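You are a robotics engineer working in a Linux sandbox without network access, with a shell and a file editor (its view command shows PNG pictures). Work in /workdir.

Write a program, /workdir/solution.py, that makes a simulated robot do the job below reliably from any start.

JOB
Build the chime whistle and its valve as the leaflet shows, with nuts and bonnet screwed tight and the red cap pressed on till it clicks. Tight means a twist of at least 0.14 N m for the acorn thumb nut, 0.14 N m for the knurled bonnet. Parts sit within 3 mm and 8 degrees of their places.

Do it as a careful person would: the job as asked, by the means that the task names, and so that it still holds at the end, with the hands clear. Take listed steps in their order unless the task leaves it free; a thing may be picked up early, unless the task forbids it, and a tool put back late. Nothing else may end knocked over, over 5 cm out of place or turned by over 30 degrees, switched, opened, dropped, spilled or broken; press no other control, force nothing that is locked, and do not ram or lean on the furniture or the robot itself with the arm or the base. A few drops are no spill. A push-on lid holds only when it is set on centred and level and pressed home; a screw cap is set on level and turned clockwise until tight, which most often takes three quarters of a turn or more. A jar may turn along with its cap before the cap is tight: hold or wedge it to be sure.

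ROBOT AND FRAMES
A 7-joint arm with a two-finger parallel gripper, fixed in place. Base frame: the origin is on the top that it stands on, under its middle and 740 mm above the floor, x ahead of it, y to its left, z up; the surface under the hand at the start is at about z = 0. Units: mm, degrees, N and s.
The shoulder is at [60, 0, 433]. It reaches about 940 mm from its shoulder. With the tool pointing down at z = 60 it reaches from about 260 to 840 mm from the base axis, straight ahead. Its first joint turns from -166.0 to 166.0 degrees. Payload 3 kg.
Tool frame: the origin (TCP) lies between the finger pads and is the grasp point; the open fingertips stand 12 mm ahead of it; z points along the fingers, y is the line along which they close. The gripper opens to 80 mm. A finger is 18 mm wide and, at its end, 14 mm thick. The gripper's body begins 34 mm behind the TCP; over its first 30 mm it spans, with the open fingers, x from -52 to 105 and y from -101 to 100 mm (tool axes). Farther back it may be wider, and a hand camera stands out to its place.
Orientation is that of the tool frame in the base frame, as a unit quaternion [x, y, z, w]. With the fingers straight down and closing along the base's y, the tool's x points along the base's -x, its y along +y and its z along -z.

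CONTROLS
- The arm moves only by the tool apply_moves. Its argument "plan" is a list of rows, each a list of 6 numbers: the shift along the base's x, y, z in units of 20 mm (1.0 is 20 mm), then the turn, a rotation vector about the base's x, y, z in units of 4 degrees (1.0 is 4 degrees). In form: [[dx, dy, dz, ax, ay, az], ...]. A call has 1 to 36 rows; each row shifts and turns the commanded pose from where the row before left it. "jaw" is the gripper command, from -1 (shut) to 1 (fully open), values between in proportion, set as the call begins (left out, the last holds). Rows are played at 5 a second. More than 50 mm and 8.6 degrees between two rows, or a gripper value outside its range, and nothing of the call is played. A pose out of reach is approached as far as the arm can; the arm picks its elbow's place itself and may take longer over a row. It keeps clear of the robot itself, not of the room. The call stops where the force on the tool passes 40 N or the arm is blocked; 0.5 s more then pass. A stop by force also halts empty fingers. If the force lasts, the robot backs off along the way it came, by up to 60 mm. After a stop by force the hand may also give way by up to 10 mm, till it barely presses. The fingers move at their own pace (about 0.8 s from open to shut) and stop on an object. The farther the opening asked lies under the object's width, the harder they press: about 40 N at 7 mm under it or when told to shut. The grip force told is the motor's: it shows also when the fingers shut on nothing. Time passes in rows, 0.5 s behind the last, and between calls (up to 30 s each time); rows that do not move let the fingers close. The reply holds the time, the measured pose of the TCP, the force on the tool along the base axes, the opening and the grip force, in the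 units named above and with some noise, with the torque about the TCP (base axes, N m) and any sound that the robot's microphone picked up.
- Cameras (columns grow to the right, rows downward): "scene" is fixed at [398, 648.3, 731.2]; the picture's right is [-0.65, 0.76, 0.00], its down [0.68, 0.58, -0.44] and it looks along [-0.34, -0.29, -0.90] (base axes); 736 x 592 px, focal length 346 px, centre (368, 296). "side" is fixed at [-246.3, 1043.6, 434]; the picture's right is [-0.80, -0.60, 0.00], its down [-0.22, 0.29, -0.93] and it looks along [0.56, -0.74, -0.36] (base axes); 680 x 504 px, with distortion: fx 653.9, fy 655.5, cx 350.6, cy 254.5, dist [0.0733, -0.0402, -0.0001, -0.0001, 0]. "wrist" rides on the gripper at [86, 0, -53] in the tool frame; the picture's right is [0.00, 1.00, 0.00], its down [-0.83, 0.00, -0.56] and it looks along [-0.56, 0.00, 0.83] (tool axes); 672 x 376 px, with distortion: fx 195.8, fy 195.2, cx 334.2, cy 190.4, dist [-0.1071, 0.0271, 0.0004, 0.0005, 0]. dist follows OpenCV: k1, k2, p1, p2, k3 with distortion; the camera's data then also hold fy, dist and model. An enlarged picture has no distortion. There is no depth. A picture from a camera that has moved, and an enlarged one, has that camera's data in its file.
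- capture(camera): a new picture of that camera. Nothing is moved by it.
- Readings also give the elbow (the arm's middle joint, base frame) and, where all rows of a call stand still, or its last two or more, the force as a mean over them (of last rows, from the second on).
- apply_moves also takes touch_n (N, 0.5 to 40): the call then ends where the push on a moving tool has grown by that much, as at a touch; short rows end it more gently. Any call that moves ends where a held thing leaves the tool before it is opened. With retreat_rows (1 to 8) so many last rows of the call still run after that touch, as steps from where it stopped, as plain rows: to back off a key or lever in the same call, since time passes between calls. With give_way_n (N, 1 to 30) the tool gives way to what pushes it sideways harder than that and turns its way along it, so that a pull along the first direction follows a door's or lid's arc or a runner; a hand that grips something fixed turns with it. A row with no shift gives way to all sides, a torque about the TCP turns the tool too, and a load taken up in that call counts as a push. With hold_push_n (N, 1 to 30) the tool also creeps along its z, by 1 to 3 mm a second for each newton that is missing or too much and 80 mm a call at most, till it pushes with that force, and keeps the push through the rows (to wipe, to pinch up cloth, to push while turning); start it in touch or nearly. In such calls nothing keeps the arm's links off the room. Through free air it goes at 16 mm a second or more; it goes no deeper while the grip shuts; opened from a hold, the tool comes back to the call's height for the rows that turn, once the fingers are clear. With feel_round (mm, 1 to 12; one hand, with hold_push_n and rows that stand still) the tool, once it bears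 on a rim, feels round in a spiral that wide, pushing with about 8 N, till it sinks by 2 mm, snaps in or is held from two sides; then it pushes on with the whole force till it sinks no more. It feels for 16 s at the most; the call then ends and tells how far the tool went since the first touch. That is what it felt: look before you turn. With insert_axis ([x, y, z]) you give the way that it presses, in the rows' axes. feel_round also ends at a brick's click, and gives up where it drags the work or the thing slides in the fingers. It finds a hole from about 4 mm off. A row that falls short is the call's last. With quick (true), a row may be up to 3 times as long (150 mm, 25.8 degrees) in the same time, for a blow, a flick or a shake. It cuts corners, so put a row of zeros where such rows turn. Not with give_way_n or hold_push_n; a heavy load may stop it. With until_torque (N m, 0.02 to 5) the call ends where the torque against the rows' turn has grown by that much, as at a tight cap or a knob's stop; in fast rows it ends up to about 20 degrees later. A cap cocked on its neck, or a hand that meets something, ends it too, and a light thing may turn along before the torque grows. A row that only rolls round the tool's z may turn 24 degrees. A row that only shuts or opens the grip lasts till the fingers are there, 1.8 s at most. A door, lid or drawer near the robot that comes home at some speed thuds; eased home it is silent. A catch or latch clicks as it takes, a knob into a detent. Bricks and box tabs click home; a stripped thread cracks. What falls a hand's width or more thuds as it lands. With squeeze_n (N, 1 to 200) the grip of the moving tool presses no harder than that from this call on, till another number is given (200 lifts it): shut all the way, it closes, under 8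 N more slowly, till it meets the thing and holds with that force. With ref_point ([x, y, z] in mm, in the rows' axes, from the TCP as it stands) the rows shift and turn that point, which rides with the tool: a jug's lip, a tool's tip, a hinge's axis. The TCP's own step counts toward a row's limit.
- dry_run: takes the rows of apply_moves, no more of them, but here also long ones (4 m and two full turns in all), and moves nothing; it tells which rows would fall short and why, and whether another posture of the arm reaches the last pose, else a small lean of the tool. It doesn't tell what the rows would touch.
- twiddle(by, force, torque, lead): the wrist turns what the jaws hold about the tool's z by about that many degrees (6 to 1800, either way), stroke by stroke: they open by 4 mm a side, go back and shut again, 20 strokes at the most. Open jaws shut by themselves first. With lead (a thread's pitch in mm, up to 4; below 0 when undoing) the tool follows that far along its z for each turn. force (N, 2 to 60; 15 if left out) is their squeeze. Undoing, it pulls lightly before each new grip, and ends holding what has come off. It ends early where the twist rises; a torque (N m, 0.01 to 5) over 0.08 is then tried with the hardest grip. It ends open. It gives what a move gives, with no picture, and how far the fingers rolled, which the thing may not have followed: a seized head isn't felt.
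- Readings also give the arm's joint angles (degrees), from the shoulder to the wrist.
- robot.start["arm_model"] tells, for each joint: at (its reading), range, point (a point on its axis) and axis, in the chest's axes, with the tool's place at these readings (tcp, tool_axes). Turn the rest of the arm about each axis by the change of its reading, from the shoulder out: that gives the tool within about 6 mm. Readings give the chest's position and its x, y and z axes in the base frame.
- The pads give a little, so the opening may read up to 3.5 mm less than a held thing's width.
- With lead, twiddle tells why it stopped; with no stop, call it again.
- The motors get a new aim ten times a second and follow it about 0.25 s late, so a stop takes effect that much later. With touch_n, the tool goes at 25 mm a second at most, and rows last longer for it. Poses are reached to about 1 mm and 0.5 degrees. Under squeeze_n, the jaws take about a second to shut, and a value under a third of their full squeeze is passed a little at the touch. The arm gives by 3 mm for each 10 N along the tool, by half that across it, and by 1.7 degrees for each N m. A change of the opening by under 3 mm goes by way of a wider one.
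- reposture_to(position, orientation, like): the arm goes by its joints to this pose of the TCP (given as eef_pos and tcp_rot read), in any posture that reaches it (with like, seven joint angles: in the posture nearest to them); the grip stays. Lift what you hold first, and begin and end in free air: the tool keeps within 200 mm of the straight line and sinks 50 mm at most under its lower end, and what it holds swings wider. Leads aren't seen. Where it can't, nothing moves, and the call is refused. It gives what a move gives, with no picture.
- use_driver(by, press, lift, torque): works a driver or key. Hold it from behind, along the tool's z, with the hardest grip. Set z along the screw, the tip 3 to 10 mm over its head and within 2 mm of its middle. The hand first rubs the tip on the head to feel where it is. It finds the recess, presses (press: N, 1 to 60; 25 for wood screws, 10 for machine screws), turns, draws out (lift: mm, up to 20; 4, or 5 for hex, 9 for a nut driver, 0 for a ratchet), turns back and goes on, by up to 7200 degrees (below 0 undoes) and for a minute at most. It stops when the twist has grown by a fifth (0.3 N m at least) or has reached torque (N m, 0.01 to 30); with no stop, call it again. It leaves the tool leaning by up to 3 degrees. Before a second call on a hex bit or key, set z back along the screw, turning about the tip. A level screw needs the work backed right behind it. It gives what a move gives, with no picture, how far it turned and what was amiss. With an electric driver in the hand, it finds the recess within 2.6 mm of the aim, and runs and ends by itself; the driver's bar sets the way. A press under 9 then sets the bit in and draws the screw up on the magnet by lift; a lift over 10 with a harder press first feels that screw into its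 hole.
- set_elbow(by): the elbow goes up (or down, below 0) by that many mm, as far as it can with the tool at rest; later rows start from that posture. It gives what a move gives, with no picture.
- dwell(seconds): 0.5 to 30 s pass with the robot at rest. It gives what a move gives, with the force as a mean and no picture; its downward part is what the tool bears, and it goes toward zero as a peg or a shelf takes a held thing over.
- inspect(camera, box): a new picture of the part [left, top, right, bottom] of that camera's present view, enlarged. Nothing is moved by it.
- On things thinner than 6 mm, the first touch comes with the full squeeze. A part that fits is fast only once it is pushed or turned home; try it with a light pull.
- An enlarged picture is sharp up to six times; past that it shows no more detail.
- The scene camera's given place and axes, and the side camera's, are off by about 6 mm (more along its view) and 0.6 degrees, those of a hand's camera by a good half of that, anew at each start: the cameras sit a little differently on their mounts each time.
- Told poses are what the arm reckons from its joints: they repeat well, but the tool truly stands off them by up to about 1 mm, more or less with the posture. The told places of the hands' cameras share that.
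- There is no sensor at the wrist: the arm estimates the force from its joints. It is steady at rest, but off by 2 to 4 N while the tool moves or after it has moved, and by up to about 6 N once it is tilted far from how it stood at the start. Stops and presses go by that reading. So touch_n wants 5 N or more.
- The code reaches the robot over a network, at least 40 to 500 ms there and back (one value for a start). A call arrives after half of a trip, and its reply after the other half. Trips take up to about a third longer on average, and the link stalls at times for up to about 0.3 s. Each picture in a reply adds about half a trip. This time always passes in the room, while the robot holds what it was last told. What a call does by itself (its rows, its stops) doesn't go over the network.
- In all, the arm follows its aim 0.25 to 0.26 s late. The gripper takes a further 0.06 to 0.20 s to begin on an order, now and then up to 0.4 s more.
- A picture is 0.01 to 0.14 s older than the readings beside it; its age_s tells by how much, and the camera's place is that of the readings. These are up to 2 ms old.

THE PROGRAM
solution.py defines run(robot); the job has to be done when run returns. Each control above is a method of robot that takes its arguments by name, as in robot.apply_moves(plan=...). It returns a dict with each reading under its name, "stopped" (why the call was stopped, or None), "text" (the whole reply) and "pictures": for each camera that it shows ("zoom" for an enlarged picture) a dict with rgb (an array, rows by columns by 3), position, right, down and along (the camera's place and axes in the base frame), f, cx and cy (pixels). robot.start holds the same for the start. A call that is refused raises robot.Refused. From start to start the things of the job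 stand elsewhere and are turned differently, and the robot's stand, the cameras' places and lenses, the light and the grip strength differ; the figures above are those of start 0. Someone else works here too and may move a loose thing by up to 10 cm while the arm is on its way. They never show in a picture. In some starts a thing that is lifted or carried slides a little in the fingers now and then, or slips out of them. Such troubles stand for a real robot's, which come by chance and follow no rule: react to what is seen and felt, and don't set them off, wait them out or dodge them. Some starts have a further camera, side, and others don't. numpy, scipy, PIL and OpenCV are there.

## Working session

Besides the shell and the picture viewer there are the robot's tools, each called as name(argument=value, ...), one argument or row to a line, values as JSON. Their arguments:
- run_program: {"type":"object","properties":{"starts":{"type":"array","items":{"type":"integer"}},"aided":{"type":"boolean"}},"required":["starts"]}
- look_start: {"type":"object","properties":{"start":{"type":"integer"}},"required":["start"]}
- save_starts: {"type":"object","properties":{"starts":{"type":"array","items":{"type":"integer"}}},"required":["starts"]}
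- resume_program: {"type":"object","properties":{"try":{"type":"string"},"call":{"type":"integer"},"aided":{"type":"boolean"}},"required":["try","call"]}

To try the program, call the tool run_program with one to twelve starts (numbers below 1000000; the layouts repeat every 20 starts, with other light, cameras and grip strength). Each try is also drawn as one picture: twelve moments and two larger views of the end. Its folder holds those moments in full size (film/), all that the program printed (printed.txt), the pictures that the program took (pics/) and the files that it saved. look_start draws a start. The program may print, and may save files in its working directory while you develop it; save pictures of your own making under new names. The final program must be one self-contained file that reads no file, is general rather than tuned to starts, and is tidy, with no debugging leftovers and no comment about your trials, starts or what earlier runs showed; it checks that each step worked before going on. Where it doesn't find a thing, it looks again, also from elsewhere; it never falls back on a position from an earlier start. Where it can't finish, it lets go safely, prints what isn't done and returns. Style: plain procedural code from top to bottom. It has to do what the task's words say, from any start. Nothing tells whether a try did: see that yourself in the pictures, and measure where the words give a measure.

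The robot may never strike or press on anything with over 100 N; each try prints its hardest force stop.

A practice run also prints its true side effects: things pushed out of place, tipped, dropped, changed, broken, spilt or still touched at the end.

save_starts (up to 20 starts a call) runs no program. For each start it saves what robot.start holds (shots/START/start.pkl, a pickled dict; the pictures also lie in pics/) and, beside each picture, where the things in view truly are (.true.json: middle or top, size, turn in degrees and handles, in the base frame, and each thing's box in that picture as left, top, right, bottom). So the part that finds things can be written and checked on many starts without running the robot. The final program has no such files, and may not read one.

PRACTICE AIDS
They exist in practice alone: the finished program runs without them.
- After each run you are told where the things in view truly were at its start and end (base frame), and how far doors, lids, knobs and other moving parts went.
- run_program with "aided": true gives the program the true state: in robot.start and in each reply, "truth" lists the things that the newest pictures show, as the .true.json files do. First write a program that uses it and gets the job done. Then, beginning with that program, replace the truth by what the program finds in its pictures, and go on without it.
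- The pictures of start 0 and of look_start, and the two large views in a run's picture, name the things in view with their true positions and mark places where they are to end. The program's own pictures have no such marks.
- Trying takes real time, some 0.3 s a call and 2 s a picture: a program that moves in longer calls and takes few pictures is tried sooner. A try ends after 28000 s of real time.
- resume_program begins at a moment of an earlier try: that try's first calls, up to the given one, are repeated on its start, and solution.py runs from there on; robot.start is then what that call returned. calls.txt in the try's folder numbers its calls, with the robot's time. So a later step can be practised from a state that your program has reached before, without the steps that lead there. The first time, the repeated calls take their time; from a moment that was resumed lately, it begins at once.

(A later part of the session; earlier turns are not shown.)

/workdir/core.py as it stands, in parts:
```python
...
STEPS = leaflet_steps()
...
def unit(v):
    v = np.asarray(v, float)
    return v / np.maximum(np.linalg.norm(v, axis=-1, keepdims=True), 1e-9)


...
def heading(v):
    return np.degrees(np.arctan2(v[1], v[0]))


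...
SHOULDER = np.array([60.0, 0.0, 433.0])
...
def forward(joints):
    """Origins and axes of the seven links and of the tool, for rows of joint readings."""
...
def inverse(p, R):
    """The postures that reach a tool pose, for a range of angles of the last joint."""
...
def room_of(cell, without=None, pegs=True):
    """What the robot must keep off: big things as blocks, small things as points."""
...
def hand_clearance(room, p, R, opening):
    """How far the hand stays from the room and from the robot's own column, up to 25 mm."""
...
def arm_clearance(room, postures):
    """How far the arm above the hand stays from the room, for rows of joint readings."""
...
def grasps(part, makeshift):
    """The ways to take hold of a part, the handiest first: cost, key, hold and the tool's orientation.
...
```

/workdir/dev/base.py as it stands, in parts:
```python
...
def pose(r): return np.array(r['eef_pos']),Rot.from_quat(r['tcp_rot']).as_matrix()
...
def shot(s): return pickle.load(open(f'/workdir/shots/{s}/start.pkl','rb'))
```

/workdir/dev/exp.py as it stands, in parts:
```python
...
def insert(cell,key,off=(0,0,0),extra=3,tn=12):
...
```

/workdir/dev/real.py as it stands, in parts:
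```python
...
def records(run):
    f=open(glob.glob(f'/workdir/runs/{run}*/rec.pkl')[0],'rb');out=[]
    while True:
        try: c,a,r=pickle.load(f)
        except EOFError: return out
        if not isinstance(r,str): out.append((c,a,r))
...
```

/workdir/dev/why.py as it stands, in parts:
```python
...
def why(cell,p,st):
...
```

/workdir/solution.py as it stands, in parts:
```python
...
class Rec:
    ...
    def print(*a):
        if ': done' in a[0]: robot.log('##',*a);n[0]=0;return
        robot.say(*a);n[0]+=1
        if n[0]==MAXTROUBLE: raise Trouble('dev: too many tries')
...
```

```bash
cd /workdir/runs; ls; for d in 010_start32 012_start32 014_start32 015_start52 016_start32 017_start32; do echo "== $d"; grep -v "^ *\]\|^fingers\|^strokes" $d/printed.txt | tail -22 | cut -c1-190; done
```

```text
002_start0
003_start0
004_start0
004_start11
004_start16
004_start8
005_start0
005_start11
005_start13
005_start18
005_start5
005_start8
006_start12
007_start12
008_start32
008_start52
009_start32
010_start32
011_start52
012_start32
013_start52
014_start32
015_start52
016_start32
017_start32
018_start0
018_start1
018_start10
018_start11
018_start2
018_start3
018_start4
018_start5
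018_start6
018_start7
018_start8
018_start9
019_start11
019_start13
019_start16
019_start18
020_start12
020_start20
020_start21
020_start31
021_start20
022_start100
022_start101
022_start111
022_start113
023_start100
023_start101
023_start111
023_start113
== 010_start32
tw [492.0, -28.9, 121.7] 203.1 ]
tw [491.5, -29.1, 118.9] 253.3 ]
tw [491.3, -29.0, 118.5] 302.8 ]
== 012_start32
1 az -68.8 [491.6 -29.4 120.6] F [-0.6, -1.3, 0.2] T 0.15 o 18.8 q57 [-30.2, -92.6] t 312.8 None [[280.0, -140.0]]
2 az -78.8 [491.5 -29.3 120.6] F [-0.5, -1.1, 0.0] T 0.05 o 19.1 q57 [-27.3, -84.9] t 314.7 None [[270.0, -150.0]]
3 az -88.7 [491.3 -29.1 120.6] F [-1.0, -1.6, 0.6] T 0.01 o 19.3 q57 [-24.2, -77.3] t 316.0 None [[260.0, -160.0]]
4 az -99.0 [491.3 -28.8 120.5] F [-0.5, -1.2, -0.7] T 0.13 o 19.0 q57 [-21.2, -69.1] t 317.9 None [[250.0, -170.0]]
5 az -108.8 [491.3 -28.9 120.5] F [-0.1, -1.9, 0.4] T 0.09 o 18.7 q57 [-18.1, -61.6] t 319.6 None [[240.0, -180.0]]
6 az -118.8 [491.1 -29.2 120.5] F [-1.0, -0.7, 0.7] T 0.14 o 19.0 q57 [-15.3, -53.6] t 321.0 None [[230.0, -190.0]]
7 az -128.6 [491.3 -28.7 120.5] F [-1.9, -2.2, -0.2] T 0.14 o 19.2 q57 [-12.0, -46.2] t 322.5 None [[220.0, -200.0]]
8 az -138.9 [491.2 -28.8 120.4] F [0.0, 0.1, -0.2] T 0.08 o 19.2 q57 [-8.5, -38.6] t 324.3 None [[210.0, -210.0]]
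9 az -148.9 [491.1 -29.  120.4] F [-4.2, -0.9, -0.3] T 0.12 o 19.0 q57 [-5.1, -31.2] t 326.1 None [[200.0, -220.0]]
10 az -158.6 [491.6 -28.7 120.4] F [1.0, -0.1, -1.1] T 0.18 o 18.6 q57 [-1.7, -24.0] t 327.9 None [[190.0, -230.0]]
11 az -168.9 [491.4 -28.8 120.4] F [0.0, -1.8, 0.6] T 0.11 o 19.0 q57 [1.7, -16.3] t 330.1 None [[180.0, -240.0]]
12 az -178.9 [491.2 -28.8 120.7] F [-1.7, 0.3, 0.5] T 0.1 o 19.3 q57 [5.1, -8.8] t 332.0 None [[170.0, -250.0]]
13 az 171.2 [491.1 -28.8 121.1] F [-1.4, -0.6, -1.0] T -0.02 o 19.0 q57 [8.4, -1.3] t 333.8 None [[160.0, -260.0]]
14 az 161.1 [491.1 -28.6 121.3] F [-1.1, -1.2, 0.3] T 0.11 o 18.7 q57 [11.7, 6.4] t 335.2 None [[150.0, -270.0]]
15 az 151.3 [491.6 -28.8 121.3] F [-0.5, -1.3, -0.3] T 0.15 o 18.7 q57 [14.9, 13.7] t 336.6 None [[140.0, -280.0]]
16 az 141.3 [491.3 -28.6 121.3] F [0.0, -0.2, -0.1] T 0.19 o 19.0 q57 [18.2, 21.4] t 338.4 None [[130.0, -290.0]]
17 az 131.3 [491.4 -28.6 121.3] F [-1.2, 1.3, -0.8] T 0.08 o 19.1 q57 [21.3, 29.0] t 339.8 None [[120.0, -300.0]]
18 az 121.3 [491.5 -28.6 121.3] F [-1.3, -2.0, -1.0] T 0.04 o 19.0 q57 [24.4, 36.7] t 341.6 None [[110.0, -310.0]]
19 az 111.2 [491.6 -28.7 121.3] F [-0.8, -1.3, -0.3] T -0.01 o 18.6 q57 [27.4, 44.6] t 343.5 None [[100.0, -320.0]]
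20 az 101.1 [491.6 -28.7 121.3] F [-1.1, -1.3, 0.3] T 0.2 o 18.8 q57 [30.3, 52.6] t 345.3 None [[90.0, -330.0]]
21 az 91.1 [491.6 -28.7 121.3] F [-0.9, -1.4, -0.5] T 0.14 o 19.1 q57 [33.1, 60.4] t 347.1 None [[80.0, -340.0]]
open az 91.1 [491.8 -28.8 120.5] F [-1.1, -1.2, -1.8] T 0.04 o 30.1 q57 [33.1, 60.4] t 349.0 None [[80.0, -340.0]]
== 014_start32
{'by': 360, 'force': 15, 'torque': 0.2, 'lead': 1.0} az -179.3 [491.5 -28.9 121. ] F [-0.9, -1.1, 0.1] T 0.04 o 30.5 q57 [6.0, -9.3] t 335.9 None []
{'by': 60, 'force': 15, 'torque': 0.3, 'lead': 1.0} az 120.7 [491.3 -28.4 121.2] F [-1.3, -1.2, -0.1] T 0.09 o 31.1 q57 [24.8, 37.1] t 343.4 None []
{'by': 60, 'force': 15, 'torque': 0.6, 'lead': 1.0} az 60.7 [491.6 -29.  121.1] F [-1.3, -1.2, -2.2] T 0.08 o 31.0 q57 [40.9, 85.2] t 350.3 None []
free az -118.8 [491.3 -28.6 121.3] F [0.0, -0.5, -0.5] T 0.04 o 31.0 q57 [-16.3, -52.7] t 356.2 None [[230.0, -190.0]]
0.15 az -120.4 [491.6 -28.9 121.5] F [-1.0, -1.1, 0.7] T 0.02 o 18.8 q57 [-15.7, -51.7] t 358.7 stopped in row 2: the torque grew by the amount asked; the commanded pose is now the measured 
open az -119.7 [491.6 -28.9 121.4] F [-0.1, 0.2, -0.2] T 0.01 o 29.8 q57 [-15.9, -52.1] t 359.9 None [[230.0, -190.0]]
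free az -118.3 [491.1 -28.7 120.1] F [-0.2, -1.6, -0.3] T 0.03 o 29.8 q57 [-17.1, -52.7] t 364.2 None [[230.0, -190.0]]
0.2 az -122.1 [491.3 -29.2 120.1] F [-1.0, -1.7, 1.2] T -0.06 o 19.0 q57 [-16.0, -49.6] t 366.6 stopped in row 3: the torque grew by the amount asked; the commanded pose is now the measured 
open az -122.1 [491.3 -29.2 120.1] F [-0.9, -1.6, 0.3] T 0.0 o 29.9 q57 [-16.0, -49.7] t 367.8 None [[230.0, -200.0]]
free az -119.1 [491.4 -28.5 120.8] F [-1.0, -0.9, 0.7] T 0.06 o 29.9 q57 [-16.8, -52.2] t 372.0 None [[230.0, -190.0]]
0.25 az -178.9 [491.4 -29.  121.1] F [-0.6, -1.2, -0.8] T 0.1 o 19.1 q57 [2.9, -7.1] t 377.6 None [[170.0, -250.0]]
open az -179.4 [491.4 -29.  121.1] F [-0.8, -1.5, -0.5] T 0.01 o 30.1 q57 [3.1, -6.8] t 378.9 None [[170.0, -250.0]]
free az -119.1 [491.5 -29.1 120.8] F [-1.4, -0.6, -0.6] T 0.04 o 30.1 q57 [-17.6, -51.5] t 381.7 None [[230.0, -190.0]]
0.3 az -129.1 [491.5 -28.8 120.8] F [-1.1, -0.8, -0.2] T -0.03 o 19.2 q57 [-14.4, -43.9] t 384.3 stopped in row 3: the torque grew by the amount asked; the commanded pose is now the measured
open az -129.1 [491.5 -28.8 120.8] F [-0.5, -0.9, -0.6] T 0.04 o 30.1 q57 [-14.4, -43.9] t 385.5 None [[220.0, -200.0]]
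free az -118.7 [491.7 -29.1 120.4] F [-0.2, -0.4, -0.8] T 0.14 o 30.1 q57 [-18.3, -51.5] t 389.6 None [[230.0, -190.0]]
0.4 az -178.9 [491.9 -29.  121.2] F [0.6, 0.8, -0.7] T 0.16 o 19.0 q57 [2.1, -6.6] t 394.8 None [[170.0, -250.0]]
open az -178.9 [491.9 -29.  121.2] F [-0.3, -1.1, 0.5] T 0.14 o 30.0 q57 [2.2, -6.6] t 396.5 None [[170.0, -250.0]]
free az -118.8 [491.7 -28.9 120.9] F [-1.0, -0.9, 0.1] T 0.01 o 30.0 q57 [-18.5, -51.3] t 399.4 None [[230.0, -190.0]]
0.5 az -178.9 [491.4 -29.  120.7] F [-0.5, -0.5, 0.3] T 0.19 o 19.2 q57 [1.8, -6.4] t 404.9 None [[170.0, -250.0]]
open az -179.0 [491.4 -29.  120.6] F [-0.7, 0.0, -0.5] T 0.16 o 30.2 q57 [1.9, -6.3] t 406.3 None [[170.0, -250.0]]
== 015_start52
{'by': 90, 'force': 15, 'torque': 0.2, 'lead': 1.5} az -112.8 [354.2  94.7  83.6] F [1.2, 0.9, -0.9] T 0.33 o 40.4 q57 [7.5, -55.0] t 181.3 the twist at the wrist rose to the torque asked fo
{'by': 90, 'force': 15, 'torque': 0.2, 'lead': 1.5} az -112.2 [353.2  94.1  82.9] F [1.5, 0.1, -1.4] T 0.1 o 40.8 q57 [3.3, -52.8] t 198.2 the twist at the wrist rose to the torque asked for
{'by': 90, 'force': 15, 'torque': 0.2, 'lead': 1.5} az -113.3 [351.7  93.4  81.6] F [0.6, 0.1, 1.3] T 0.16 o 40.0 q57 [1.4, -49.8] t 214.8 the twist at the wrist rose to the torque asked for
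{'by': 90, 'force': 15, 'torque': 0.2, 'lead': 1.5} az -113.0 [351.5  93.5  81.3] F [0.7, 0.2, 0.3] T -0.01 o 40.0 q57 [-1.5, -47.9] t 232.0 the twist at the wrist rose to the torque asked f
{'by': 90, 'force': 15, 'torque': 0.2, 'lead': 1.5} az -112.6 [349.9  93.2  80.8] F [1.4, 0.7, 0.4] T 0.1 o 40.0 q57 [-4.0, -46.3] t 248.6 the twist at the wrist rose to the torque asked for
{'by': 90, 'force': 15, 'torque': 0.2, 'lead': 1.5} az -110.9 [349.2  91.7  80.6] F [1.0, -0.3, 0.1] T 0.06 o 40.0 q57 [-6.9, -46.0] t 265.7 the twist at the wrist rose to the torque asked f
{'by': 90, 'force': 15, 'torque': 0.2, 'lead': 1.5} az -111.5 [348.9  92.2  80.1] F [0.5, 0.0, -1.2] T -0.02 o 39.1 q57 [-8.1, -44.1] t 282.9 the twist at the wrist rose to the torque asked 
{'by': 90, 'force': 15, 'torque': 0.2, 'lead': 1.5} az -112.0 [348.4  92.3  79.1] F [2.5, -0.1, 0.6] T 0.2 o 39.1 q57 [-9.6, -42.5] t 299.4 the twist at the wrist rose to the torque asked fo
{'by': 90, 'force': 15, 'torque': 0.2, 'lead': 1.5} az -112.8 [348.4  93.2  78.6] F [1.3, -0.5, -0.7] T 0.1 o 39.1 q57 [-10.3, -40.7] t 316.6 the twist at the wrist rose to the torque asked 
{'by': 90, 'force': 15, 'torque': 0.2, 'lead': 1.5} az -112.2 [348.   92.4  78.2] F [1.3, -0.2, 0.5] T 0.07 o 39.1 q57 [-12.1, -40.2] t 333.9 the twist at the wrist rose to the torque asked 
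{'by': 90, 'force': 15, 'torque': 0.2, 'lead': 1.5} az -113.0 [347.4  93.4  77.5] F [1.4, -0.7, 1.2] T 0.11 o 39.1 q57 [-13.2, -38.8] t 351.1 the twist at the wrist rose to the torque asked 
Traceback (most recent call last):
  File "solution.py", line 23, in run
    go(cell,p*[1,1,0]+UP*cell['p'][2],R)
    ~~^^^^^^^^^^^^^^^^^^^^^^^^^^^^^^^^^^
  File "/workdir/core.py", line 643, in go
    raise Trouble(f"a move fell short ({reply['stopped']})")
core.Trouble: a move fell short (None)
== 016_start32
   NUT [([491.0, -29.0, 118.0], -69.0)]
[{'name': 'acorn thumb nut', 'centre': [491.0, -29.0, 118.0], 'size': [20.0, 20.0, 25.0], 'yaw': -69.0, 'tilt': 0, 'foot_top_z': [106.0, 131.0]}]
{'by': 90, 'force': 8, 'torque': 0.2, 'lead': 1.0} az 91.0 [491.8 -30.9 120.1] F [-1.2, -1.6, -0.5] T 0.11 o 31.2 q57 [34.7, 59.1] t 313.7 None []
   NUT [([491.0, -29.0, 118.0], -74.0)]
{'by': 90, 'force': 15, 'torque': 0.2, 'lead': 1.0} az 91.0 [491.4 -29.2 119.8] F [-0.3, -0.7, -0.9] T 0.11 o 30.4 q57 [34.6, 59.5] t 326.6 None []
   NUT [([491.0, -29.0, 118.0], -80.0)]
{'by': 90, 'force': 25, 'torque': 0.2, 'lead': 1.0} az 150.3 [491.2 -28.7 119.8] F [-0.9, -1.1, -0.7] T 0.09 o 31.0 q57 [16.2, 13.9] t 344.0 the twist at the wrist rose to the torque asked f
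   NUT [([491.0, -29.0, 118.0], -86.0)]
{'by': 90, 'force': 40, 'torque': 0.2, 'lead': 1.0} az 156.2 [491.2 -28.7 119.8] F [-1.0, -0.9, 0.1] T 0.07 o 30.7 q57 [14.0, 9.6] t 360.0 the twist at the wrist rose to the torque asked for
   NUT [([491.0, -29.0, 118.0], -87.0)]
{'by': 90, 'force': 60, 'torque': 0.2, 'lead': 1.0} az 159.8 [492.  -28.6 120.2] F [-0.9, -1.5, -1.1] T 0.05 o 30.6 q57 [12.4, 7.2] t 378.8 the twist at the wrist rose to the torque asked fo
   NUT [([491.0, -29.0, 118.0], -88.0)]
{'by': 90, 'force': 60, 'torque': 0.2, 'lead': 1.0} az 90.6 [491.7 -28.  119.8] F [-0.7, -1.2, -0.9] T 0.09 o 31.3 q57 [33.5, 60.9] t 389.7 None []
   NUT [([491.0, -29.0, 118.0], -91.0)]
0 az -179.0 [490.7 -28.6 119.7] F [-3.1, 3.3, -1.0] T 0.1 o 19.3 q57 [4.6, -8.4] t 398.1 None [[170.0, -250.0]]
   NUT [([491.0, -29.0, 118.0], -91.0)]
1 az -179.0 [491.2 -28.6 119.6] F [-1.9, 1.7, -0.3] T 0.23 o 19.3 q57 [4.0, -8.0] t 405.5 None [[170.0, -250.0]]
   NUT [([491.0, -29.0, 118.0], -93.0)]
2 az -178.9 [491.4 -28.5 119.5] F [-3.3, 2.1, 0.3] T 0.11 o 19.3 q57 [3.1, -7.3] t 413.6 None [[170.0, -250.0]]
   NUT [([491.0, -29.0, 118.0], -94.0)]
== 017_start32
0 [(0.2, 0), (0.16, 0), (0.12, 1), (0.16, 0), (0.12, 0), (0.08, 0), (0.04, 1), (0.08, 1), (0.12, 0), (0.08, 1), (0.12, 0), (0.08, 1), (0.12, 0), (0.08, 1)]
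1 [(0.35, 0), (0.31, 0), (0.27, 1), (0.31, 0), (0.27, 1), (0.31, 0), (0.27, 1), (0.31, 0), (0.27, 1), (0.31, 0), (0.27, 1), (0.31, 0), (0.27, 0), (0.23, 1)]
0 [(0.2, 0), (0.16, 0), (0.12, 0), (0.08, 0), (0.04, 1), (0.08, 1), (0.12, 0), (0.08, 0), (0.04, 1), (0.08, 0), (0.04, 1), (0.08, 1), (0.12, 1), (0.16, 0)]
1 [(0.35, 1), (0.39, 0), (0.35, 0), (0.31, 0), (0.27, 1), (0.31, 1), (0.35, 0), (0.31, 1), (0.35, 0), (0.31, 1), (0.35, 0), (0.31, 0), (0.27, 1), (0.31, 0)]
```

```bash
cd /workdir/runs; ls 017_start32 | head; cat 017_start32/solution.py | head -50; cat 016_start32/solution.py | head -40; python3 - <<'E'
import sys;sys.path.insert(0,'/workdir/dev')
from real import *
for run in ['023_start100','023_start101','023_start111','023_start113','020_start12','020_start21','020_start20','020_start31']:
    R=records(run);g=[r['grasp_force'] for c,a,r in R if c=='apply_moves' and a.get('jaw')==-1 and 'squeeze_n' not in a];h=[r['grasp_force'] for c,a,r in R if 'until_torque' in a]
    T=np.array([r['wrist_torque'] for c,a,r in R if c=='apply_moves'])
    print(run,'full',np.round(np.percentile(g,[10,50,90]),1),'sq',h and np.round(np.percentile(h,[10,50,90]),1),'noise',(np.diff(T,axis=0).std(0)/1.414).round(3),'mean',T.mean(0).round(2))
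E
```

```text
calls.txt
film
film.png
printed.txt
solution.py
trace.txt
import sys; sys.path.insert(0,'/workdir/dev')
from exp import *
def run(robot):
        cell=restore(robot,'008_start32','nut_on',113)
        R=tool_frame(heading(cell['R'][:,0]));p=cell['p']+UP*1.5
        go(cell,p,R)
        for grip in (0,1,0,1):
            th=.2 if not grip else .35;log=[]
            go(cell,p,R);roll(cell,-130)
            for k in range(14):
                if cell['joints'][6]>60: set_jaws(cell,30);go(cell,p,R);roll(cell,-130)
                if cell['opening']>25:
                    roll(cell,6)
                if grip: set_jaws(cell,0)
                r=roll(cell,48,rate=8,until_torque=th);log.append((round(th,2),int(bool(r['stopped']))))
                th=max(.03,th+(.04 if r['stopped'] else -.04))
                if grip: set_jaws(cell,30)
            say(grip,log)
import sys; sys.path.insert(0,'/workdir/dev')
from exp import *
def tw(cell,**a):
    r=core.send(cell,'twiddle',**a);rep(str(a),cell,r);say('   ',r['text'].split('chest axes')[-1][52:].replace('\n',' | '));return r
def nut(cell):
    r=cell['robot'].capture(camera='wrist');t=[t for t in r['truth'] if 'nut' in t['name'] and t['centre'][2]>80]
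    say('   NUT',[(x['centre'],x['yaw']) for x in t]);return t
def run(robot):
        cell=restore(robot,'008_start32','nut_on',113)
        R=tool_frame(heading(cell['R'][:,0]));p=cell['p']+UP*1.5
        go(cell,p,R);say(nut(cell))
        for f in (8,15,25,40,60,60):
            tw(cell,by=90,force=f,torque=.2,lead=1.);nut(cell);go(cell,p,R)
        for k in range(3):
            roll(cell,-60);set_jaws(cell,0);rep(k,cell,roll(cell,60,rate=24));set_jaws(cell,30);nut(cell);go(cell,p,R)
023_start100 full [20.5 21.  21.5] sq [20.6 21.  21.4] noise [0.12 0.12 0.09] mean [ 0.11 -0.19  0.16]
023_start101 full [19.6 20.  20.3] sq [19.6 20.  20.3] noise [0.09 0.09 0.09] mean [ 0.04  0.11 -0.  ]
023_start111 full [34.6 34.9 35.4] sq [25.3 26.6 27.4] noise [0.09 0.09 0.09] mean [-0.21  0.12  0.07]
023_start113 full [28.5 28.9 29.3] sq [28.5 29.  29.3] noise [0.1  0.09 0.11] mean [-0.01 -0.12  0.09]
020_start12 full [ 0.  26.8 27.2] sq [23.8 24.4 27.2] noise [0.08 0.08 0.08] mean [-0.06  0.11 -0.  ]
020_start21 full [28.8 29.  29.2] sq [28.8 29.1 29.3] noise [0.09 0.1  0.06] mean [ 0.08 -0.11 -0.08]
020_start20 full [40.  40.2 40.3] sq [] noise [0.1  0.11 0.08] mean [0.12 0.1  0.12]
020_start31 full [20.6 21.  21. ] sq [] noise [0.08 0.08 0.06] mean [-0.02 -0.02  0.09]
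```

```bash
cd /workdir/runs/023_start101; cat > /workdir/dev/tv.sh <<'E'
# tv.sh run from to
awk -v a=$2 -v b=$3 '$1+0>=a&&$1+0<=b{f=1} $1+0>b{f=0} f' /workdir/runs/$1/trace.txt | grep -v "inspect\|capture" | sed 's/apply_m plan=//; s/squeeze_n/sq/; s/until_torque/ut/;s/  */ /g; s/tim=[0-9.]* //; s/wri=[^]]*] //; s/; the commanded pose.*//; s/, / /g' | cut -c1-${W:-200}
E
sh /workdir/dev/tv.sh 023_start101 362 397; sh /workdir/dev/tv.sh 023_start111 466 472
```

```text
362 9x[ 0. 0. 0. 0. 0. -60.] jaw=-1 sq=28 ut=0.2 -> eef=[448.6 -27.3 118.7] for=[1.1 -0.8 -0.5] ope=19.6 joi=[0.7 20.2 -2.3 154.6 11.3 5.3 -144.4]
363 4x[ 0. 0. 0. 0. 0. 60.] jaw=-0.32 sq=200 -> eef=[448.8 -26.9 118.6] for=[0.7 0.2 -0.7] ope=27.4 joi=[-9.0 20.3 2.3 154.5 -12.6 5.5 -186.2]
364 1x[0. 0. 0. 0. 0. 0.] -> eef=[448.8 -27.0 118.5] for=[0.7 0.1 -0.7] ope=27.4 joi=[-9.2 20.3 2.5 154.5 -12.2 5.4 -186.0]
365 14x[ 0. 0. -0.8 0. 0. -300. ] jaw=-1 sq=28 ut=0.2 -> eef=[447.6 -27.0 118.5] for=[2.3 -0.4 1.4] ope=19.0 joi=[17.2 21.6 -12.8 152.6 39.2 8.0 -90.6]
 TEXT stopped in row 8: the torque grew by the amount asked
366 7x[ 0. 0. 0. 0. 0. 134.] jaw=-0.32 sq=200 -> eef=[447.4 -26.7 118.3] for=[0.6 0.3 0.3] ope=27.0 joi=[-9.0 20.3 2.3 154.7 -13.1 5.4 -185.3]
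367 1x[0. 0. 0. 0. 0. 0.] -> eef=[447.3 -26.7 118.2] for=[0.5 0.0 0.3] ope=27.0 joi=[-9.1 20.3 2.4 154.7 -12.9 5.4 -185.1]
368 9x[ 0. 0. 0. 0. 0. -60.] jaw=-1 sq=28 ut=0.2 -> eef=[447.6 -26.7 118.1] for=[1.5 -0.1 -0.1] ope=19.0 joi=[-4.7 20.2 0.3 154.8 -2.1 5.4 -171.3]
 TEXT stopped in row 5: the torque grew by the amount asked
369 2x[ 0. 0. 0. 0. 0. 22.] jaw=-0.32 sq=200 -> eef=[447.7 -26.5 118.0] for=[0.8 0.1 -0.6] ope=27.0 joi=[-8.7 20.3 2.2 154.6 -12.6 5.6 -185.8]
370 1x[0. 0. 0. 0. 0. 0.] -> eef=[447.7 -26.6 118.0] for=[0.7 0.3 -0.2] ope=27.0 joi=[-8.9 20.3 2.3 154.6 -12.4 5.6 -185.7]
## nut on the small bell: a move fell short (None)
371 2x[ 0. 0. 20. 0. 0. 0.] -> eef=[446.8 -26.7 137.9] for=[3.0 0.1 -1.1] ope=27.0 joi=[-11.2 16.0 4.8 155.9 -11.4 8.6 -186.6]
372 4x[ 0. 0. 41. 0. 0. 0.] -> eef=[447.6 -26.6 178.7] for=[2.2 0.2 -1.0] ope=27.0 joi=[-15.1 7.6 10.0 157.5 -6.3 15.5 -190.5]
373 3x[ 0. 0. -11. 0. 0. -0.] jaw=-0.17 -> eef=[447.4 -26.7 167.5] for=[2.0 0.2 0.4] ope=33.0 joi=[-14.6 9.9 9.0 157.1 -8.2 13.6 -189.1]
## nut on the small bell: a move fell short (None)
374 2x[ 0. 0. 20. 0. 0. 0.] -> eef=[446.8 -26.8 187.8] for=[1.6 -1.0 -1.0] ope=33.0 joi=[-15.8 5.6 11.0 157.9 -4.8 17.0 -191.6]
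375 3x[0. 0. 5. 0. 0. 0.] -> eef=[447.1 -26.7 193.3] for=[1.5 -0.7 -1.5] ope=33.0 joi=[-15.9 4.5 11.2 158.0 -4.0 18.0 -192.2]
376 3x[ 0. 0. -25. 0. 0. 0.] jaw=-0.17 -> eef=[447.2 -26.6 168.6] for=[1.3 0.6 -0.1] ope=33.0 joi=[-15.2 9.7 9.5 157.2 -8.3 13.7 -189.0]
378 1x[ -0.1 0.2 -22. 0. 0. 0. ] jaw=-0.32 -> eef=[446.9 -26.3 146.3] for=[2.4 0.3 0.2] ope=27.0 joi=[-13.4 14.3 6.9 156.2 -12.0 10.1 -186.1]
379 7x[ 0. 0. -28. 0. 0. 0.] touch_n=10 -> eef=[447.6 -26.5 117.8] for=[2.1 0.1 0.2] ope=27.0 joi=[-10.4 20.4 3.2 154.5 -15.2 5.7 -183.5]
## nut on the small bell: a move fell short (None)
380 2x[ 0. 0. 20. 0. 0. 0.] -> eef=[447.1 -27.0 137.6] for=[1.7 0.1 -2.1] ope=27.0 joi=[-10.9 16.1 4.5 155.9 -11.0 8.5 -186.9]
381 4x[ 0. 0. 41. 0. 0. 0.] -> eef=[447.1 -26.0 179.2] for=[1.6 -0.9 -1.6] ope=27.0 joi=[-14.7 7.4 9.7 157.6 -6.0 15.5 -190.6]
382 3x[ 0. 0. -11. 0. 0. 0.] jaw=-0.17 -> eef=[447.3 -26.0 168.1] for=[1.7 -1.0 -0.1] ope=33.0 joi=[-14.2 9.7 8.8 157.2 -7.9 13.6 -189.2]
## nut on the small bell: a move fell short (None)
383 2x[ 0. 0. 20. 0. 0. 0.] -> eef=[446.7 -26.4 187.4] for=[2.2 -1.2 -1.8] ope=33.0 joi=[-15.4 5.6 10.6 157.9 -4.7 17.0 -191.6]
384 3x[0. 0. 5. 0. 0. 0.] -> eef=[447.2 -26.4 193.0] for=[2.1 -0.7 -2.2] ope=33.0 joi=[-15.4 4.5 10.8 158.0 -4.0 18.0 -192.1]
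385 3x[ 0. 0. -25. 0. 0. 0.] jaw=-0.17 -> eef=[447.0 -26.5 168.0] for=[2.7 -0.4 1.0] ope=33.0 joi=[-14.7 9.7 9.1 157.2 -8.1 13.7 -189.1]
## nut on the small bell: a move fell short (None)
386 2x[ 0. 0. 20. 0. 0. 0.] -> eef=[446.3 -26.3 187.7] for=[1.4 -0.6 -1.1] ope=33.0 joi=[-15.8 5.5 11.1 158.0 -4.8 17.0 -191.5]
387 3x[0. 0. 5. 0. 0. 0.] -> eef=[447.6 -26.1 193.0] for=[1.9 -0.6 -0.5] ope=33.0 joi=[-15.9 4.6 11.3 157.9 -4.1 18.0 -192.0]
388 3x[ 0. 0. -25. 0. 0. 0.] jaw=-0.17 -> eef=[447.4 -26.5 167.7] for=[1.7 -0.8 1.2] ope=33.0 joi=[-15.2 9.8 9.5 157.2 -8.5 13.6 -188.8]
## nut on the small bell: a move fell short (None)
389 2x[ 0. 0. 20. 0. 0. 0.] -> eef=[447.2 -27.0 187.8] for=[1.8 -0.5 -1.1] ope=33.0 joi=[-16.4 5.6 11.5 157.8 -5.0 17.0 -191.5]
390 3x[0. 0. 5. 0. 0. 0.] -> eef=[447.2 -26.8 192.8] for=[1.8 -0.6 -1.5] ope=33.0 joi=[-16.5 4.6 11.8 157.9 -4.3 17.9 -192.0]
391 repostu -> eef=[447.9 -27.1 170.8] for=[0.8 0.1 0.3] ope=33.0 joi=[-6.4 9.1 2.0 157.4 -1.7 13.6 -193.6]
392 3x[ 0. -0. -0. 0. 0. 0.] jaw=-0.17 -> eef=[447.9 -27.1 170.9] for=[0.8 0.1 0.0] ope=33.0 joi=[-6.4 9.0 2.0 157.5 -1.8 13.6 -193.5]
394 1x[ -0.1 -0.2 -22. 0. 0. 0. ] jaw=-0.32 -> eef=[447.2 -27.4 148.9] for=[1.2 -0.1 -0.8] ope=27.0 joi=[-6.2 13.6 1.6 156.7 -2.8 9.8 -192.8]
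395 7x[ 0. 0. -28. 0. 0. 0.] touch_n=10 -> eef=[447.8 -27.7 121.0] for=[2.0 0.0 0.3] ope=27.0 joi=[-5.7 19.6 0.8 155.1 -4.0 5.3 -191.8]
396 14x[ 0. 0. -0.8 0. 0. -300. ] jaw=-1 sq=28 ut=0.2 -> eef=[448.0 -26.6 121.1] for=[2.9 -0.1 0.1] ope=18.8 joi=[2.5 19.8 -3.5 154.8 13.1 5.7 -153.3]
 TEXT stopped in row 4: the torque grew by the amount asked
397 4x[ 0. 0. 0. 0. 0. 51.5] jaw=-0.32 sq=200 -> eef=[447.9 -26.5 120.7] for=[1.9 -0.8 -0.1] ope=26.8 joi=[-7.6 19.7 2.1 154.9 -7.0 5.9 -190.3]
466 repostu -> eef=[411.5 -153.1 222.9] for=[0.7 0.8 1.1] ope=28.6 joi=[-8.6 -1.5 -6.9 161.2 69.7 8.0 -156.9]
467 repostu -> eef=[338.3 -93.0 198.0] for=[1.8 1.0 0.9] ope=28.6 joi=[15.7 -8.8 -38.1 169.5 -17.9 26.4 -181.1]
468 3x[ 0. -0. -0. 0. 0. 0.] jaw=-0.17 -> eef=[338.4 -93.3 198.0] for=[2.1 1.4 0.7] ope=33.5 joi=[15.7 -8.8 -38.1 169.5 -17.8 26.4 -181.2]
470 1x[ -0.1 -0.6 -22. 0. 0. 0. ] jaw=-0.32 -> eef=[338.2 -93.7 176.3] for=[-1.1 1.3 2.0] ope=27.4 joi=[19.1 -2.1 -39.3 169.4 -10.2 20.4 -186.3]
471 7x[ 0. 0. -28. 0. 0. 0.] touch_n=10 -> eef=[338.7 -93.8 148.0] for=[-0.5 2.1 2.0] ope=27.4 joi=[18.2 7.2 -32.0 168.2 10.5 13.9 -200.3]
REFUSED apply_moves the rows must be a list of 1 to 36 entries
```

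```bash
cd /workdir; export OMP_NUM_THREADS=1; ls runs/023_start113/state*; cat > dev/ws.py <<'E'
"""why from a snapshot: ws.py run tag"""
import sys;sys.path.insert(0,'/workdir/dev')
from why import *
def load(run,k): return pickle.load(open(glob.glob(f'/workdir/runs/{run}*/state_{k}_*.pkl')[0],'rb'))
if __name__=='__main__':
    k=int(sys.argv[2]);cell=load(sys.argv[1],k);st=STEPS[k]
    for p in cell['loose']: print(p['name'],p['foot'],p['axis'],round(p['merit'],2))
    print('wall',cell['wall'],'boards',cell['boards'])
    for p in cell['loose']:
        if p['name']==st['name']: why(cell,p,st);why(cell,p,None)
E
python3 dev/ws.py 023_start113 10 | cut -c1-600
```

```text
runs/023_start113/state_0_53.pkl
runs/023_start113/state_10_337.pkl
runs/023_start113/state_1_75.pkl
runs/023_start113/state_2_98.pkl
runs/023_start113/state_3_125.pkl
runs/023_start113/state_4_148.pkl
runs/023_start113/state_5_175.pkl
runs/023_start113/state_6_197.pkl
runs/023_start113/state_7_219.pkl
runs/023_start113/state_8_242.pkl
runs/023_start113/state_9_268.pkl
bonnet [ 466.94 -725.51   13.  ] [0.99 0.12 0.  ] 0.73
nut [ 449.79 -754.65   10.  ] [-0.  0.  1.] 0.73
nut [ 466.26 -666.72   14.39] [ 0.87 -0.04 -0.49] 0.75
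cap [ 258.36 -600.69    0.  ] [-0.  0.  1.] 0.65
spring [ 361.66 -600.37   10.  ] [0. 0. 1.] 0.85
plunger [ 148.84 -529.59    0.  ] [-0.  0.  1.] 0.66
plunger [487.93 145.48   0.  ] [-0.  0.  1.] 0.52
wall [ 690.   -310.      0.14] boards [array([ 320.2 , -110.01,  167.98]), array([ 302.77, -717.38,    8.59])]
nut [ 449.79 -754.65   10.  ] [-0.  0.  1.] man [ 262.61 -400.28  340.78] [ 293.39 -273.02   10.  ] leaf [  -7.6  -361.99   10.  ]
   {'all': (3456, ''), 'clear': (435, [-12, -20, -27, -33, 0, 10, 20, 27, 34, 41, 48]), 'clearup': (429, [-12, -20, -27, -33, 0, 10, 20, 27, 34, 41, 48])}
nut [ 449.79 -754.65   10.  ] [-0.  0.  1.] man [ 262.61 -400.28  340.78] [ 293.39 -273.02   10.  ] leaf [  -7.6  -361.99   10.  ]
   {'all': (3456, ''), 'clear': (435, [-12, -20, -27, -33, 0, 10, 20, 27, 34, 41, 48]), 'clearup': (429, [-12, -20, -27, -33, 0, 10, 20, 27, 34, 41, 48])}
nut [ 466.26 -666.72   14.39] [ 0.87 -0.04 -0.49] man [ 262.61 -400.28  340.78] [ 280.   -184.57   14.39] leaf [   8.51 -274.     14.39]
   {'all': (915, '')}
nut [ 466.26 -666.72   14.39] [ 0.87 -0.04 -0.49] man [ 262.61 -400.28  340.78] [ 280.   -184.57   14.39] leaf [   8.51 -274.     14.39]
   {'all': (1440, '')}
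```

```bash
cd /workdir; export OMP_NUM_THREADS=1; cat > /tmp/t3.py <<'E'
import sys;sys.path.insert(0,'/workdir/dev')
from ws import *
cell=load('023_start113',10);p=cell['loose'][1];room=room_of(cell,p,False)
for cost,key,hold,R in grasps(p,False):
    q=p['foot']-R@hold['foot']
    n=len(inverse(q,R))
    if n: print(key,round(heading(R[:,0])),round(hand_clearance(room,q,R,28),1),n,arm_clearance(room,inverse(q,R)).max().round(),inverse(q,R)[0].round())
# model error in the real runs
for run in ['023_start113','023_start100']:
    Rr=[r for c,a,r in records(run) if 'joint angles' in r]
    Q=np.array([r['joint angles'] for r in Rr]);P=np.array([r['eef_pos'] for r in Rr]);F=forward(Q)[0][:,-1]
    far=np.linalg.norm(P-SHOULDER,axis=1);e=((P-F)*unit(P-SHOULDER)).sum(1);k=np.argsort(-far)[:5];print(run,far[k],e[k],Q[k[0]],np.abs(P-F).max(0))
print(shot(13)['arm_model'])
E
python3 /tmp/t3.py | cut -c1-1500
```

```text
(34, (6, 20.2), 0, 6) -60 -4.0 28 30.0 [ -59.   97.   -8.   31.   19.   19. -192.]
(34, (8, 20.2), 0, 6) -75 -2.0 27 26.0 [ -55.   97.  -19.   32.   11.   20. -162.]
(34, (8, 20.2), 0, 6) -60 -3.3 36 37.0 [ -57.   96.  -14.   32.   29.   19. -195.]
(34, (6, 20.2), 0, 8) -75 -2.3 36 32.0 [ -53.   97.  -22.   34.   18.   19. -165.]
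(34, (6, 20.2), 0, 8) -60 -3.6 39 39.0 [ -55.   96.  -19.   33.   36.   19. -198.]
(41, (6, 20.2), 0, 6) -75 -7.5 42 24.0 [ -53.   97.  -22.   37.   11.    9. -159.]
(41, (6, 20.2), 0, 6) -60 -4.4 41 18.0 [ -57.   97.  -10.   35.   33.    9. -203.]
(34, (10.3, 20.2), 0, 6) -75 0.3 38 33.0 [ -53.   97.  -25.   33.   21.   20. -166.]
(34, (10.3, 20.2), 0, 6) -60 -2.9 41 42.0 [ -55.   96.  -19.   33.   36.   20. -198.]
(41, (10.3, 20.2), 0, 3) -75 -7.0 34 25.0 [ -55.   97.  -20.   36.    6.    9. -156.]
(41, (10.3, 20.2), 0, 3) -60 -3.1 36 18.0 [ -59.   97.   -6.   35.   23.    8. -198.]
(34, (8, 20.2), 0, 8) -75 -0.3 41 38.0 [ -52.   96.  -26.   35.   24.   19. -168.]
(34, (8, 20.2), 0, 8) -60 -3.3 44 44.0 [ -54.   96.  -21.   34.   40.   19. -200.]
(41, (8, 20.2), 0, 6) -75 -6.5 48 25.0 [ -52.   97.  -24.   38.   17.    9. -162.]
(41, (8, 20.2), 0, 6) -60 -3.3 44 21.0 [ -56.   96.  -11.   36.   37.    9. -205.]
(-33, (8, 20.2), 0, 6) 120 -4.0 30 33.0 [-58.  97. -11.  31.  23.  20. -13.]
(41, (6, 20.2), 0, 8) -90 -9.5 15 18.0 [ -52.   97.  -27.   35.   -8.   18. -124.]
(41, (6, 20.2), 0, 8) -75 -6.5 53 26.0 [ -51.   97.  -26.   39.   22.    9. -165.]
(41, (6, 20.2), 0, 8) -60 -3.6 45 21.0 [ -57.   95.   -9.   37.   34.    8. -205.]
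(-33, (6, 20.2), 0, 8) 105 -3.7 30 28.0 [-55.  97. -20.  32.  14.  21.  16.]
(-33, (6, 20.2), 0, 8) 120 -3.7 37 38.0 [-55.  97. -19.  32.  35.  21. -17.]
(34, (10.3, 20.2), 0, 8) -75 1.3 47 42.0 [ -50.   96.  -29.   36.   31.   20. -170.]
(34, (10.3, 20.2), 0, 8) -60 -2.9 49 46.0 [ -51.   97.  -30.   34.   53.   22. -203.]
(34, (10.3, 20.2), 0, 8) -45 -1.6 6 49.0 [ -73.   96.   25.   35.  -15.   20. -205.]
(41, (10.3, 20.2), 0, 6) -90 -8.2 20 20.0 [ -51.   97.  -29.   35.   -5.   18. -125.]
(41, (10.3, 20.2), 0, 6) -75 -5.5 53 26.0 [ -51.   97.  -26.   39.   22.    9. -165.]
(41, (10.3, 20.2), 0, 6) -60 -3.1 47 24.0 [ -57.   95.  -10.   37.   35.    8. -205.]
(-33, (10.3, 20.2), 0, 6) 105 -3.7 32 29.0 [-54.  97. -22.  32.  17.  22.  15.]
(-33, (10.3, 20.2), 0, 6) 120 -3.7 37 39.0 [-55.  97. -19.  32.  35.  21. -17.]
(41, (8, 20.2), 0, 8) -90 -9.5 41 19.0 [ -50.   97.  -32.   36.    0.   18. -127.]
(41, (8, 20.2), 0, 8) -75 -5.6 58 26.0 [ -49.   97.  -29.   39.   28.    9. -168.]
(41, (8, 20.2), 0, 8) -60 -3.3 48 23.0 [ -57.   94.   -8.   39.   33.    7. -205.]
(-33, (8, 20.2), 0, 8) 105 -4.3 37 33.0 [-53.  97. -25.  33.  22.  21.  13.]
(-33, (8, 20.2), 0, 8) 120 -4.3 42 43.0 [-54.  96. -20.  33.  38.  21. -18.]
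(-33, (8, 20.2), 0, 8) 135 -4.3 23 43.0 [-64.  96.   3.  29.  19.  24. -36.]
(48, (8, 20.2), 0, 6) -90 -15.6 8 8.0 [ -52.   97.  -29.   36.  -27.   14. -105.]
(48, (8, 20.2), 0, 6) -45 -2.8 4 34.0 [-65.  97.  14.  33.  45.   9. 110.]
(48, (6, 20.2), 0, 8) -90 -17.1 12 7.0 [ -50.   97.  -32.   38.  -22.   13. -106.]
(48, (6, 20.2), 0, 8) -75 -13.6 19 6.0 [ -54.   97.  -24.   40.  -11.   -0. -136.]
(48, (6, 20.2), 0, 8) -45 -3.4 7 36.0 [-62.  96.   5.  32.  60.  11. 105.]
(41, (10.3, 20.2), 0, 8) -90 -9.5 58 20.0 [ -48.   97.  -35.   38.    6.   17. -130.]
(41, (10.3, 20.2), 0, 8) -75 -4.5 61 28.0 [ -48.   97.  -30.   40.   31.    9. -170.]
(41, (10.3, 20.2), 0, 8) -60 -3.1 50 26.0 [ -57.   93.   -7.   40.   32.    6. -205.]
(-33, (10.3, 20.2), 0, 8) 105 -2.0 44 40.0 [-51.  97. -28.  34.  29.  21.  10.]
(-33, (10.3, 20.2), 0, 8) 120 -2.9 47 46.0 [-51.  97. -28.  33.  50.  23. -21.]
(-33, (10.3, 20.2), 0, 8) 135 -2.0 37 48.0 [-60.  96.  -7.  30.  34.  25. -40.]
(48, (10.3, 20.2), 0, 6) -90 -15.6 14 9.0 [ -50.   97.  -33.   38.  -19.   12. -108.]
(48, (10.3, 20.2), 0, 6) -75 -12.6 26 9.0 [ -54.   97.  -25.   40.   -6.   -0. -140.]
(48, (10.3, 20.2), 0, 6) -60 -3.3 3 4.0 [ -64.   97.    6.   38.    5.   -3. -193.]
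(48, (10.3, 20.2), 0, 6) -45 -2.8 7 36.0 [-62.  96.   4.  32.  61.  11. 105.]
(48, (8, 20.2), 0, 8) -90 -17.1 18 8.0 [ -48.   97.  -35.   40.  -16.   12. -109.]
(48, (8, 20.2), 0, 8) -75 -12.6 59 8.0 [ -52.   97.  -26.   41.    1.   -1. -144.]
(48, (8, 20.2), 0, 8) -60 -3.3 38 4.0 [ -62.   97.    4.   38.   19.   -3. -204.]
(48, (8, 20.2), 0, 8) -45 -2.8 9 38.0 [-60.  96.  -2.  32.  69.  13. 103.]
(48, (8, 20.2), 0, 8) -30 -1.4 7 50.0 [-69.  96.  16.  31.  46.  23.  95.]
(48, (10.3, 20.2), 0, 8) -90 -17.1 27 9.0 [ -72.   97.   29.   33. -101.   29.  -92.]
(48, (10.3, 20.2), 0, 8) -75 -11.6 81 11.0 [ -51.   97.  -27.   42.    9.   -1. -151.]
(48, (10.3, 20.2), 0, 8) -60 -3.3 43 6.0 [ -62.   96.    5.   40.   18.   -4. -204.]
(48, (10.3, 20.2), 0, 8) -45 -1.6 9 39.0 [-62.  94.   7.  35.  60.  10. 103.]
(48, (10.3, 20.2), 0, 8) -30 0.0 14 56.0 [-64.  95.   1.  31.  65.  26.  92.]
(60, (6, 20.2), 0, 8) -90 -24.1 1 -8.0 [ -68.   96.   19.   32. -117.   29.  -68.]
(60, (10.3, 20.2), 0, 6) -90 -22.5 2 -7.0 [ -69.   96.   20.   33. -117.   29.  -68.]
(60, (8, 20.2), 0, 8) -90 -24.1 5 -7.0 [ -71.   96.   25.   35. -123.   31.  -68.]
(60, (10.3, 20.2), 0, 8) -90 -24.1 7 -6.0 [ -76.   97.   38.   38. -135.   35.  -70.]
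(60, (10.3, 20.2), 0, 8) -30 -7.6 4 45.0 [-61.  95. -11.  32. 105.  33.  67.]Traceback (most recent call last):
  File "/tmp/t3.py", line 10, in <module>
    Rr=[r for c,a,r in records(run) if 'joint angles' in r]
                       ^^^^^^^
NameError: name 'records' is not defined
```

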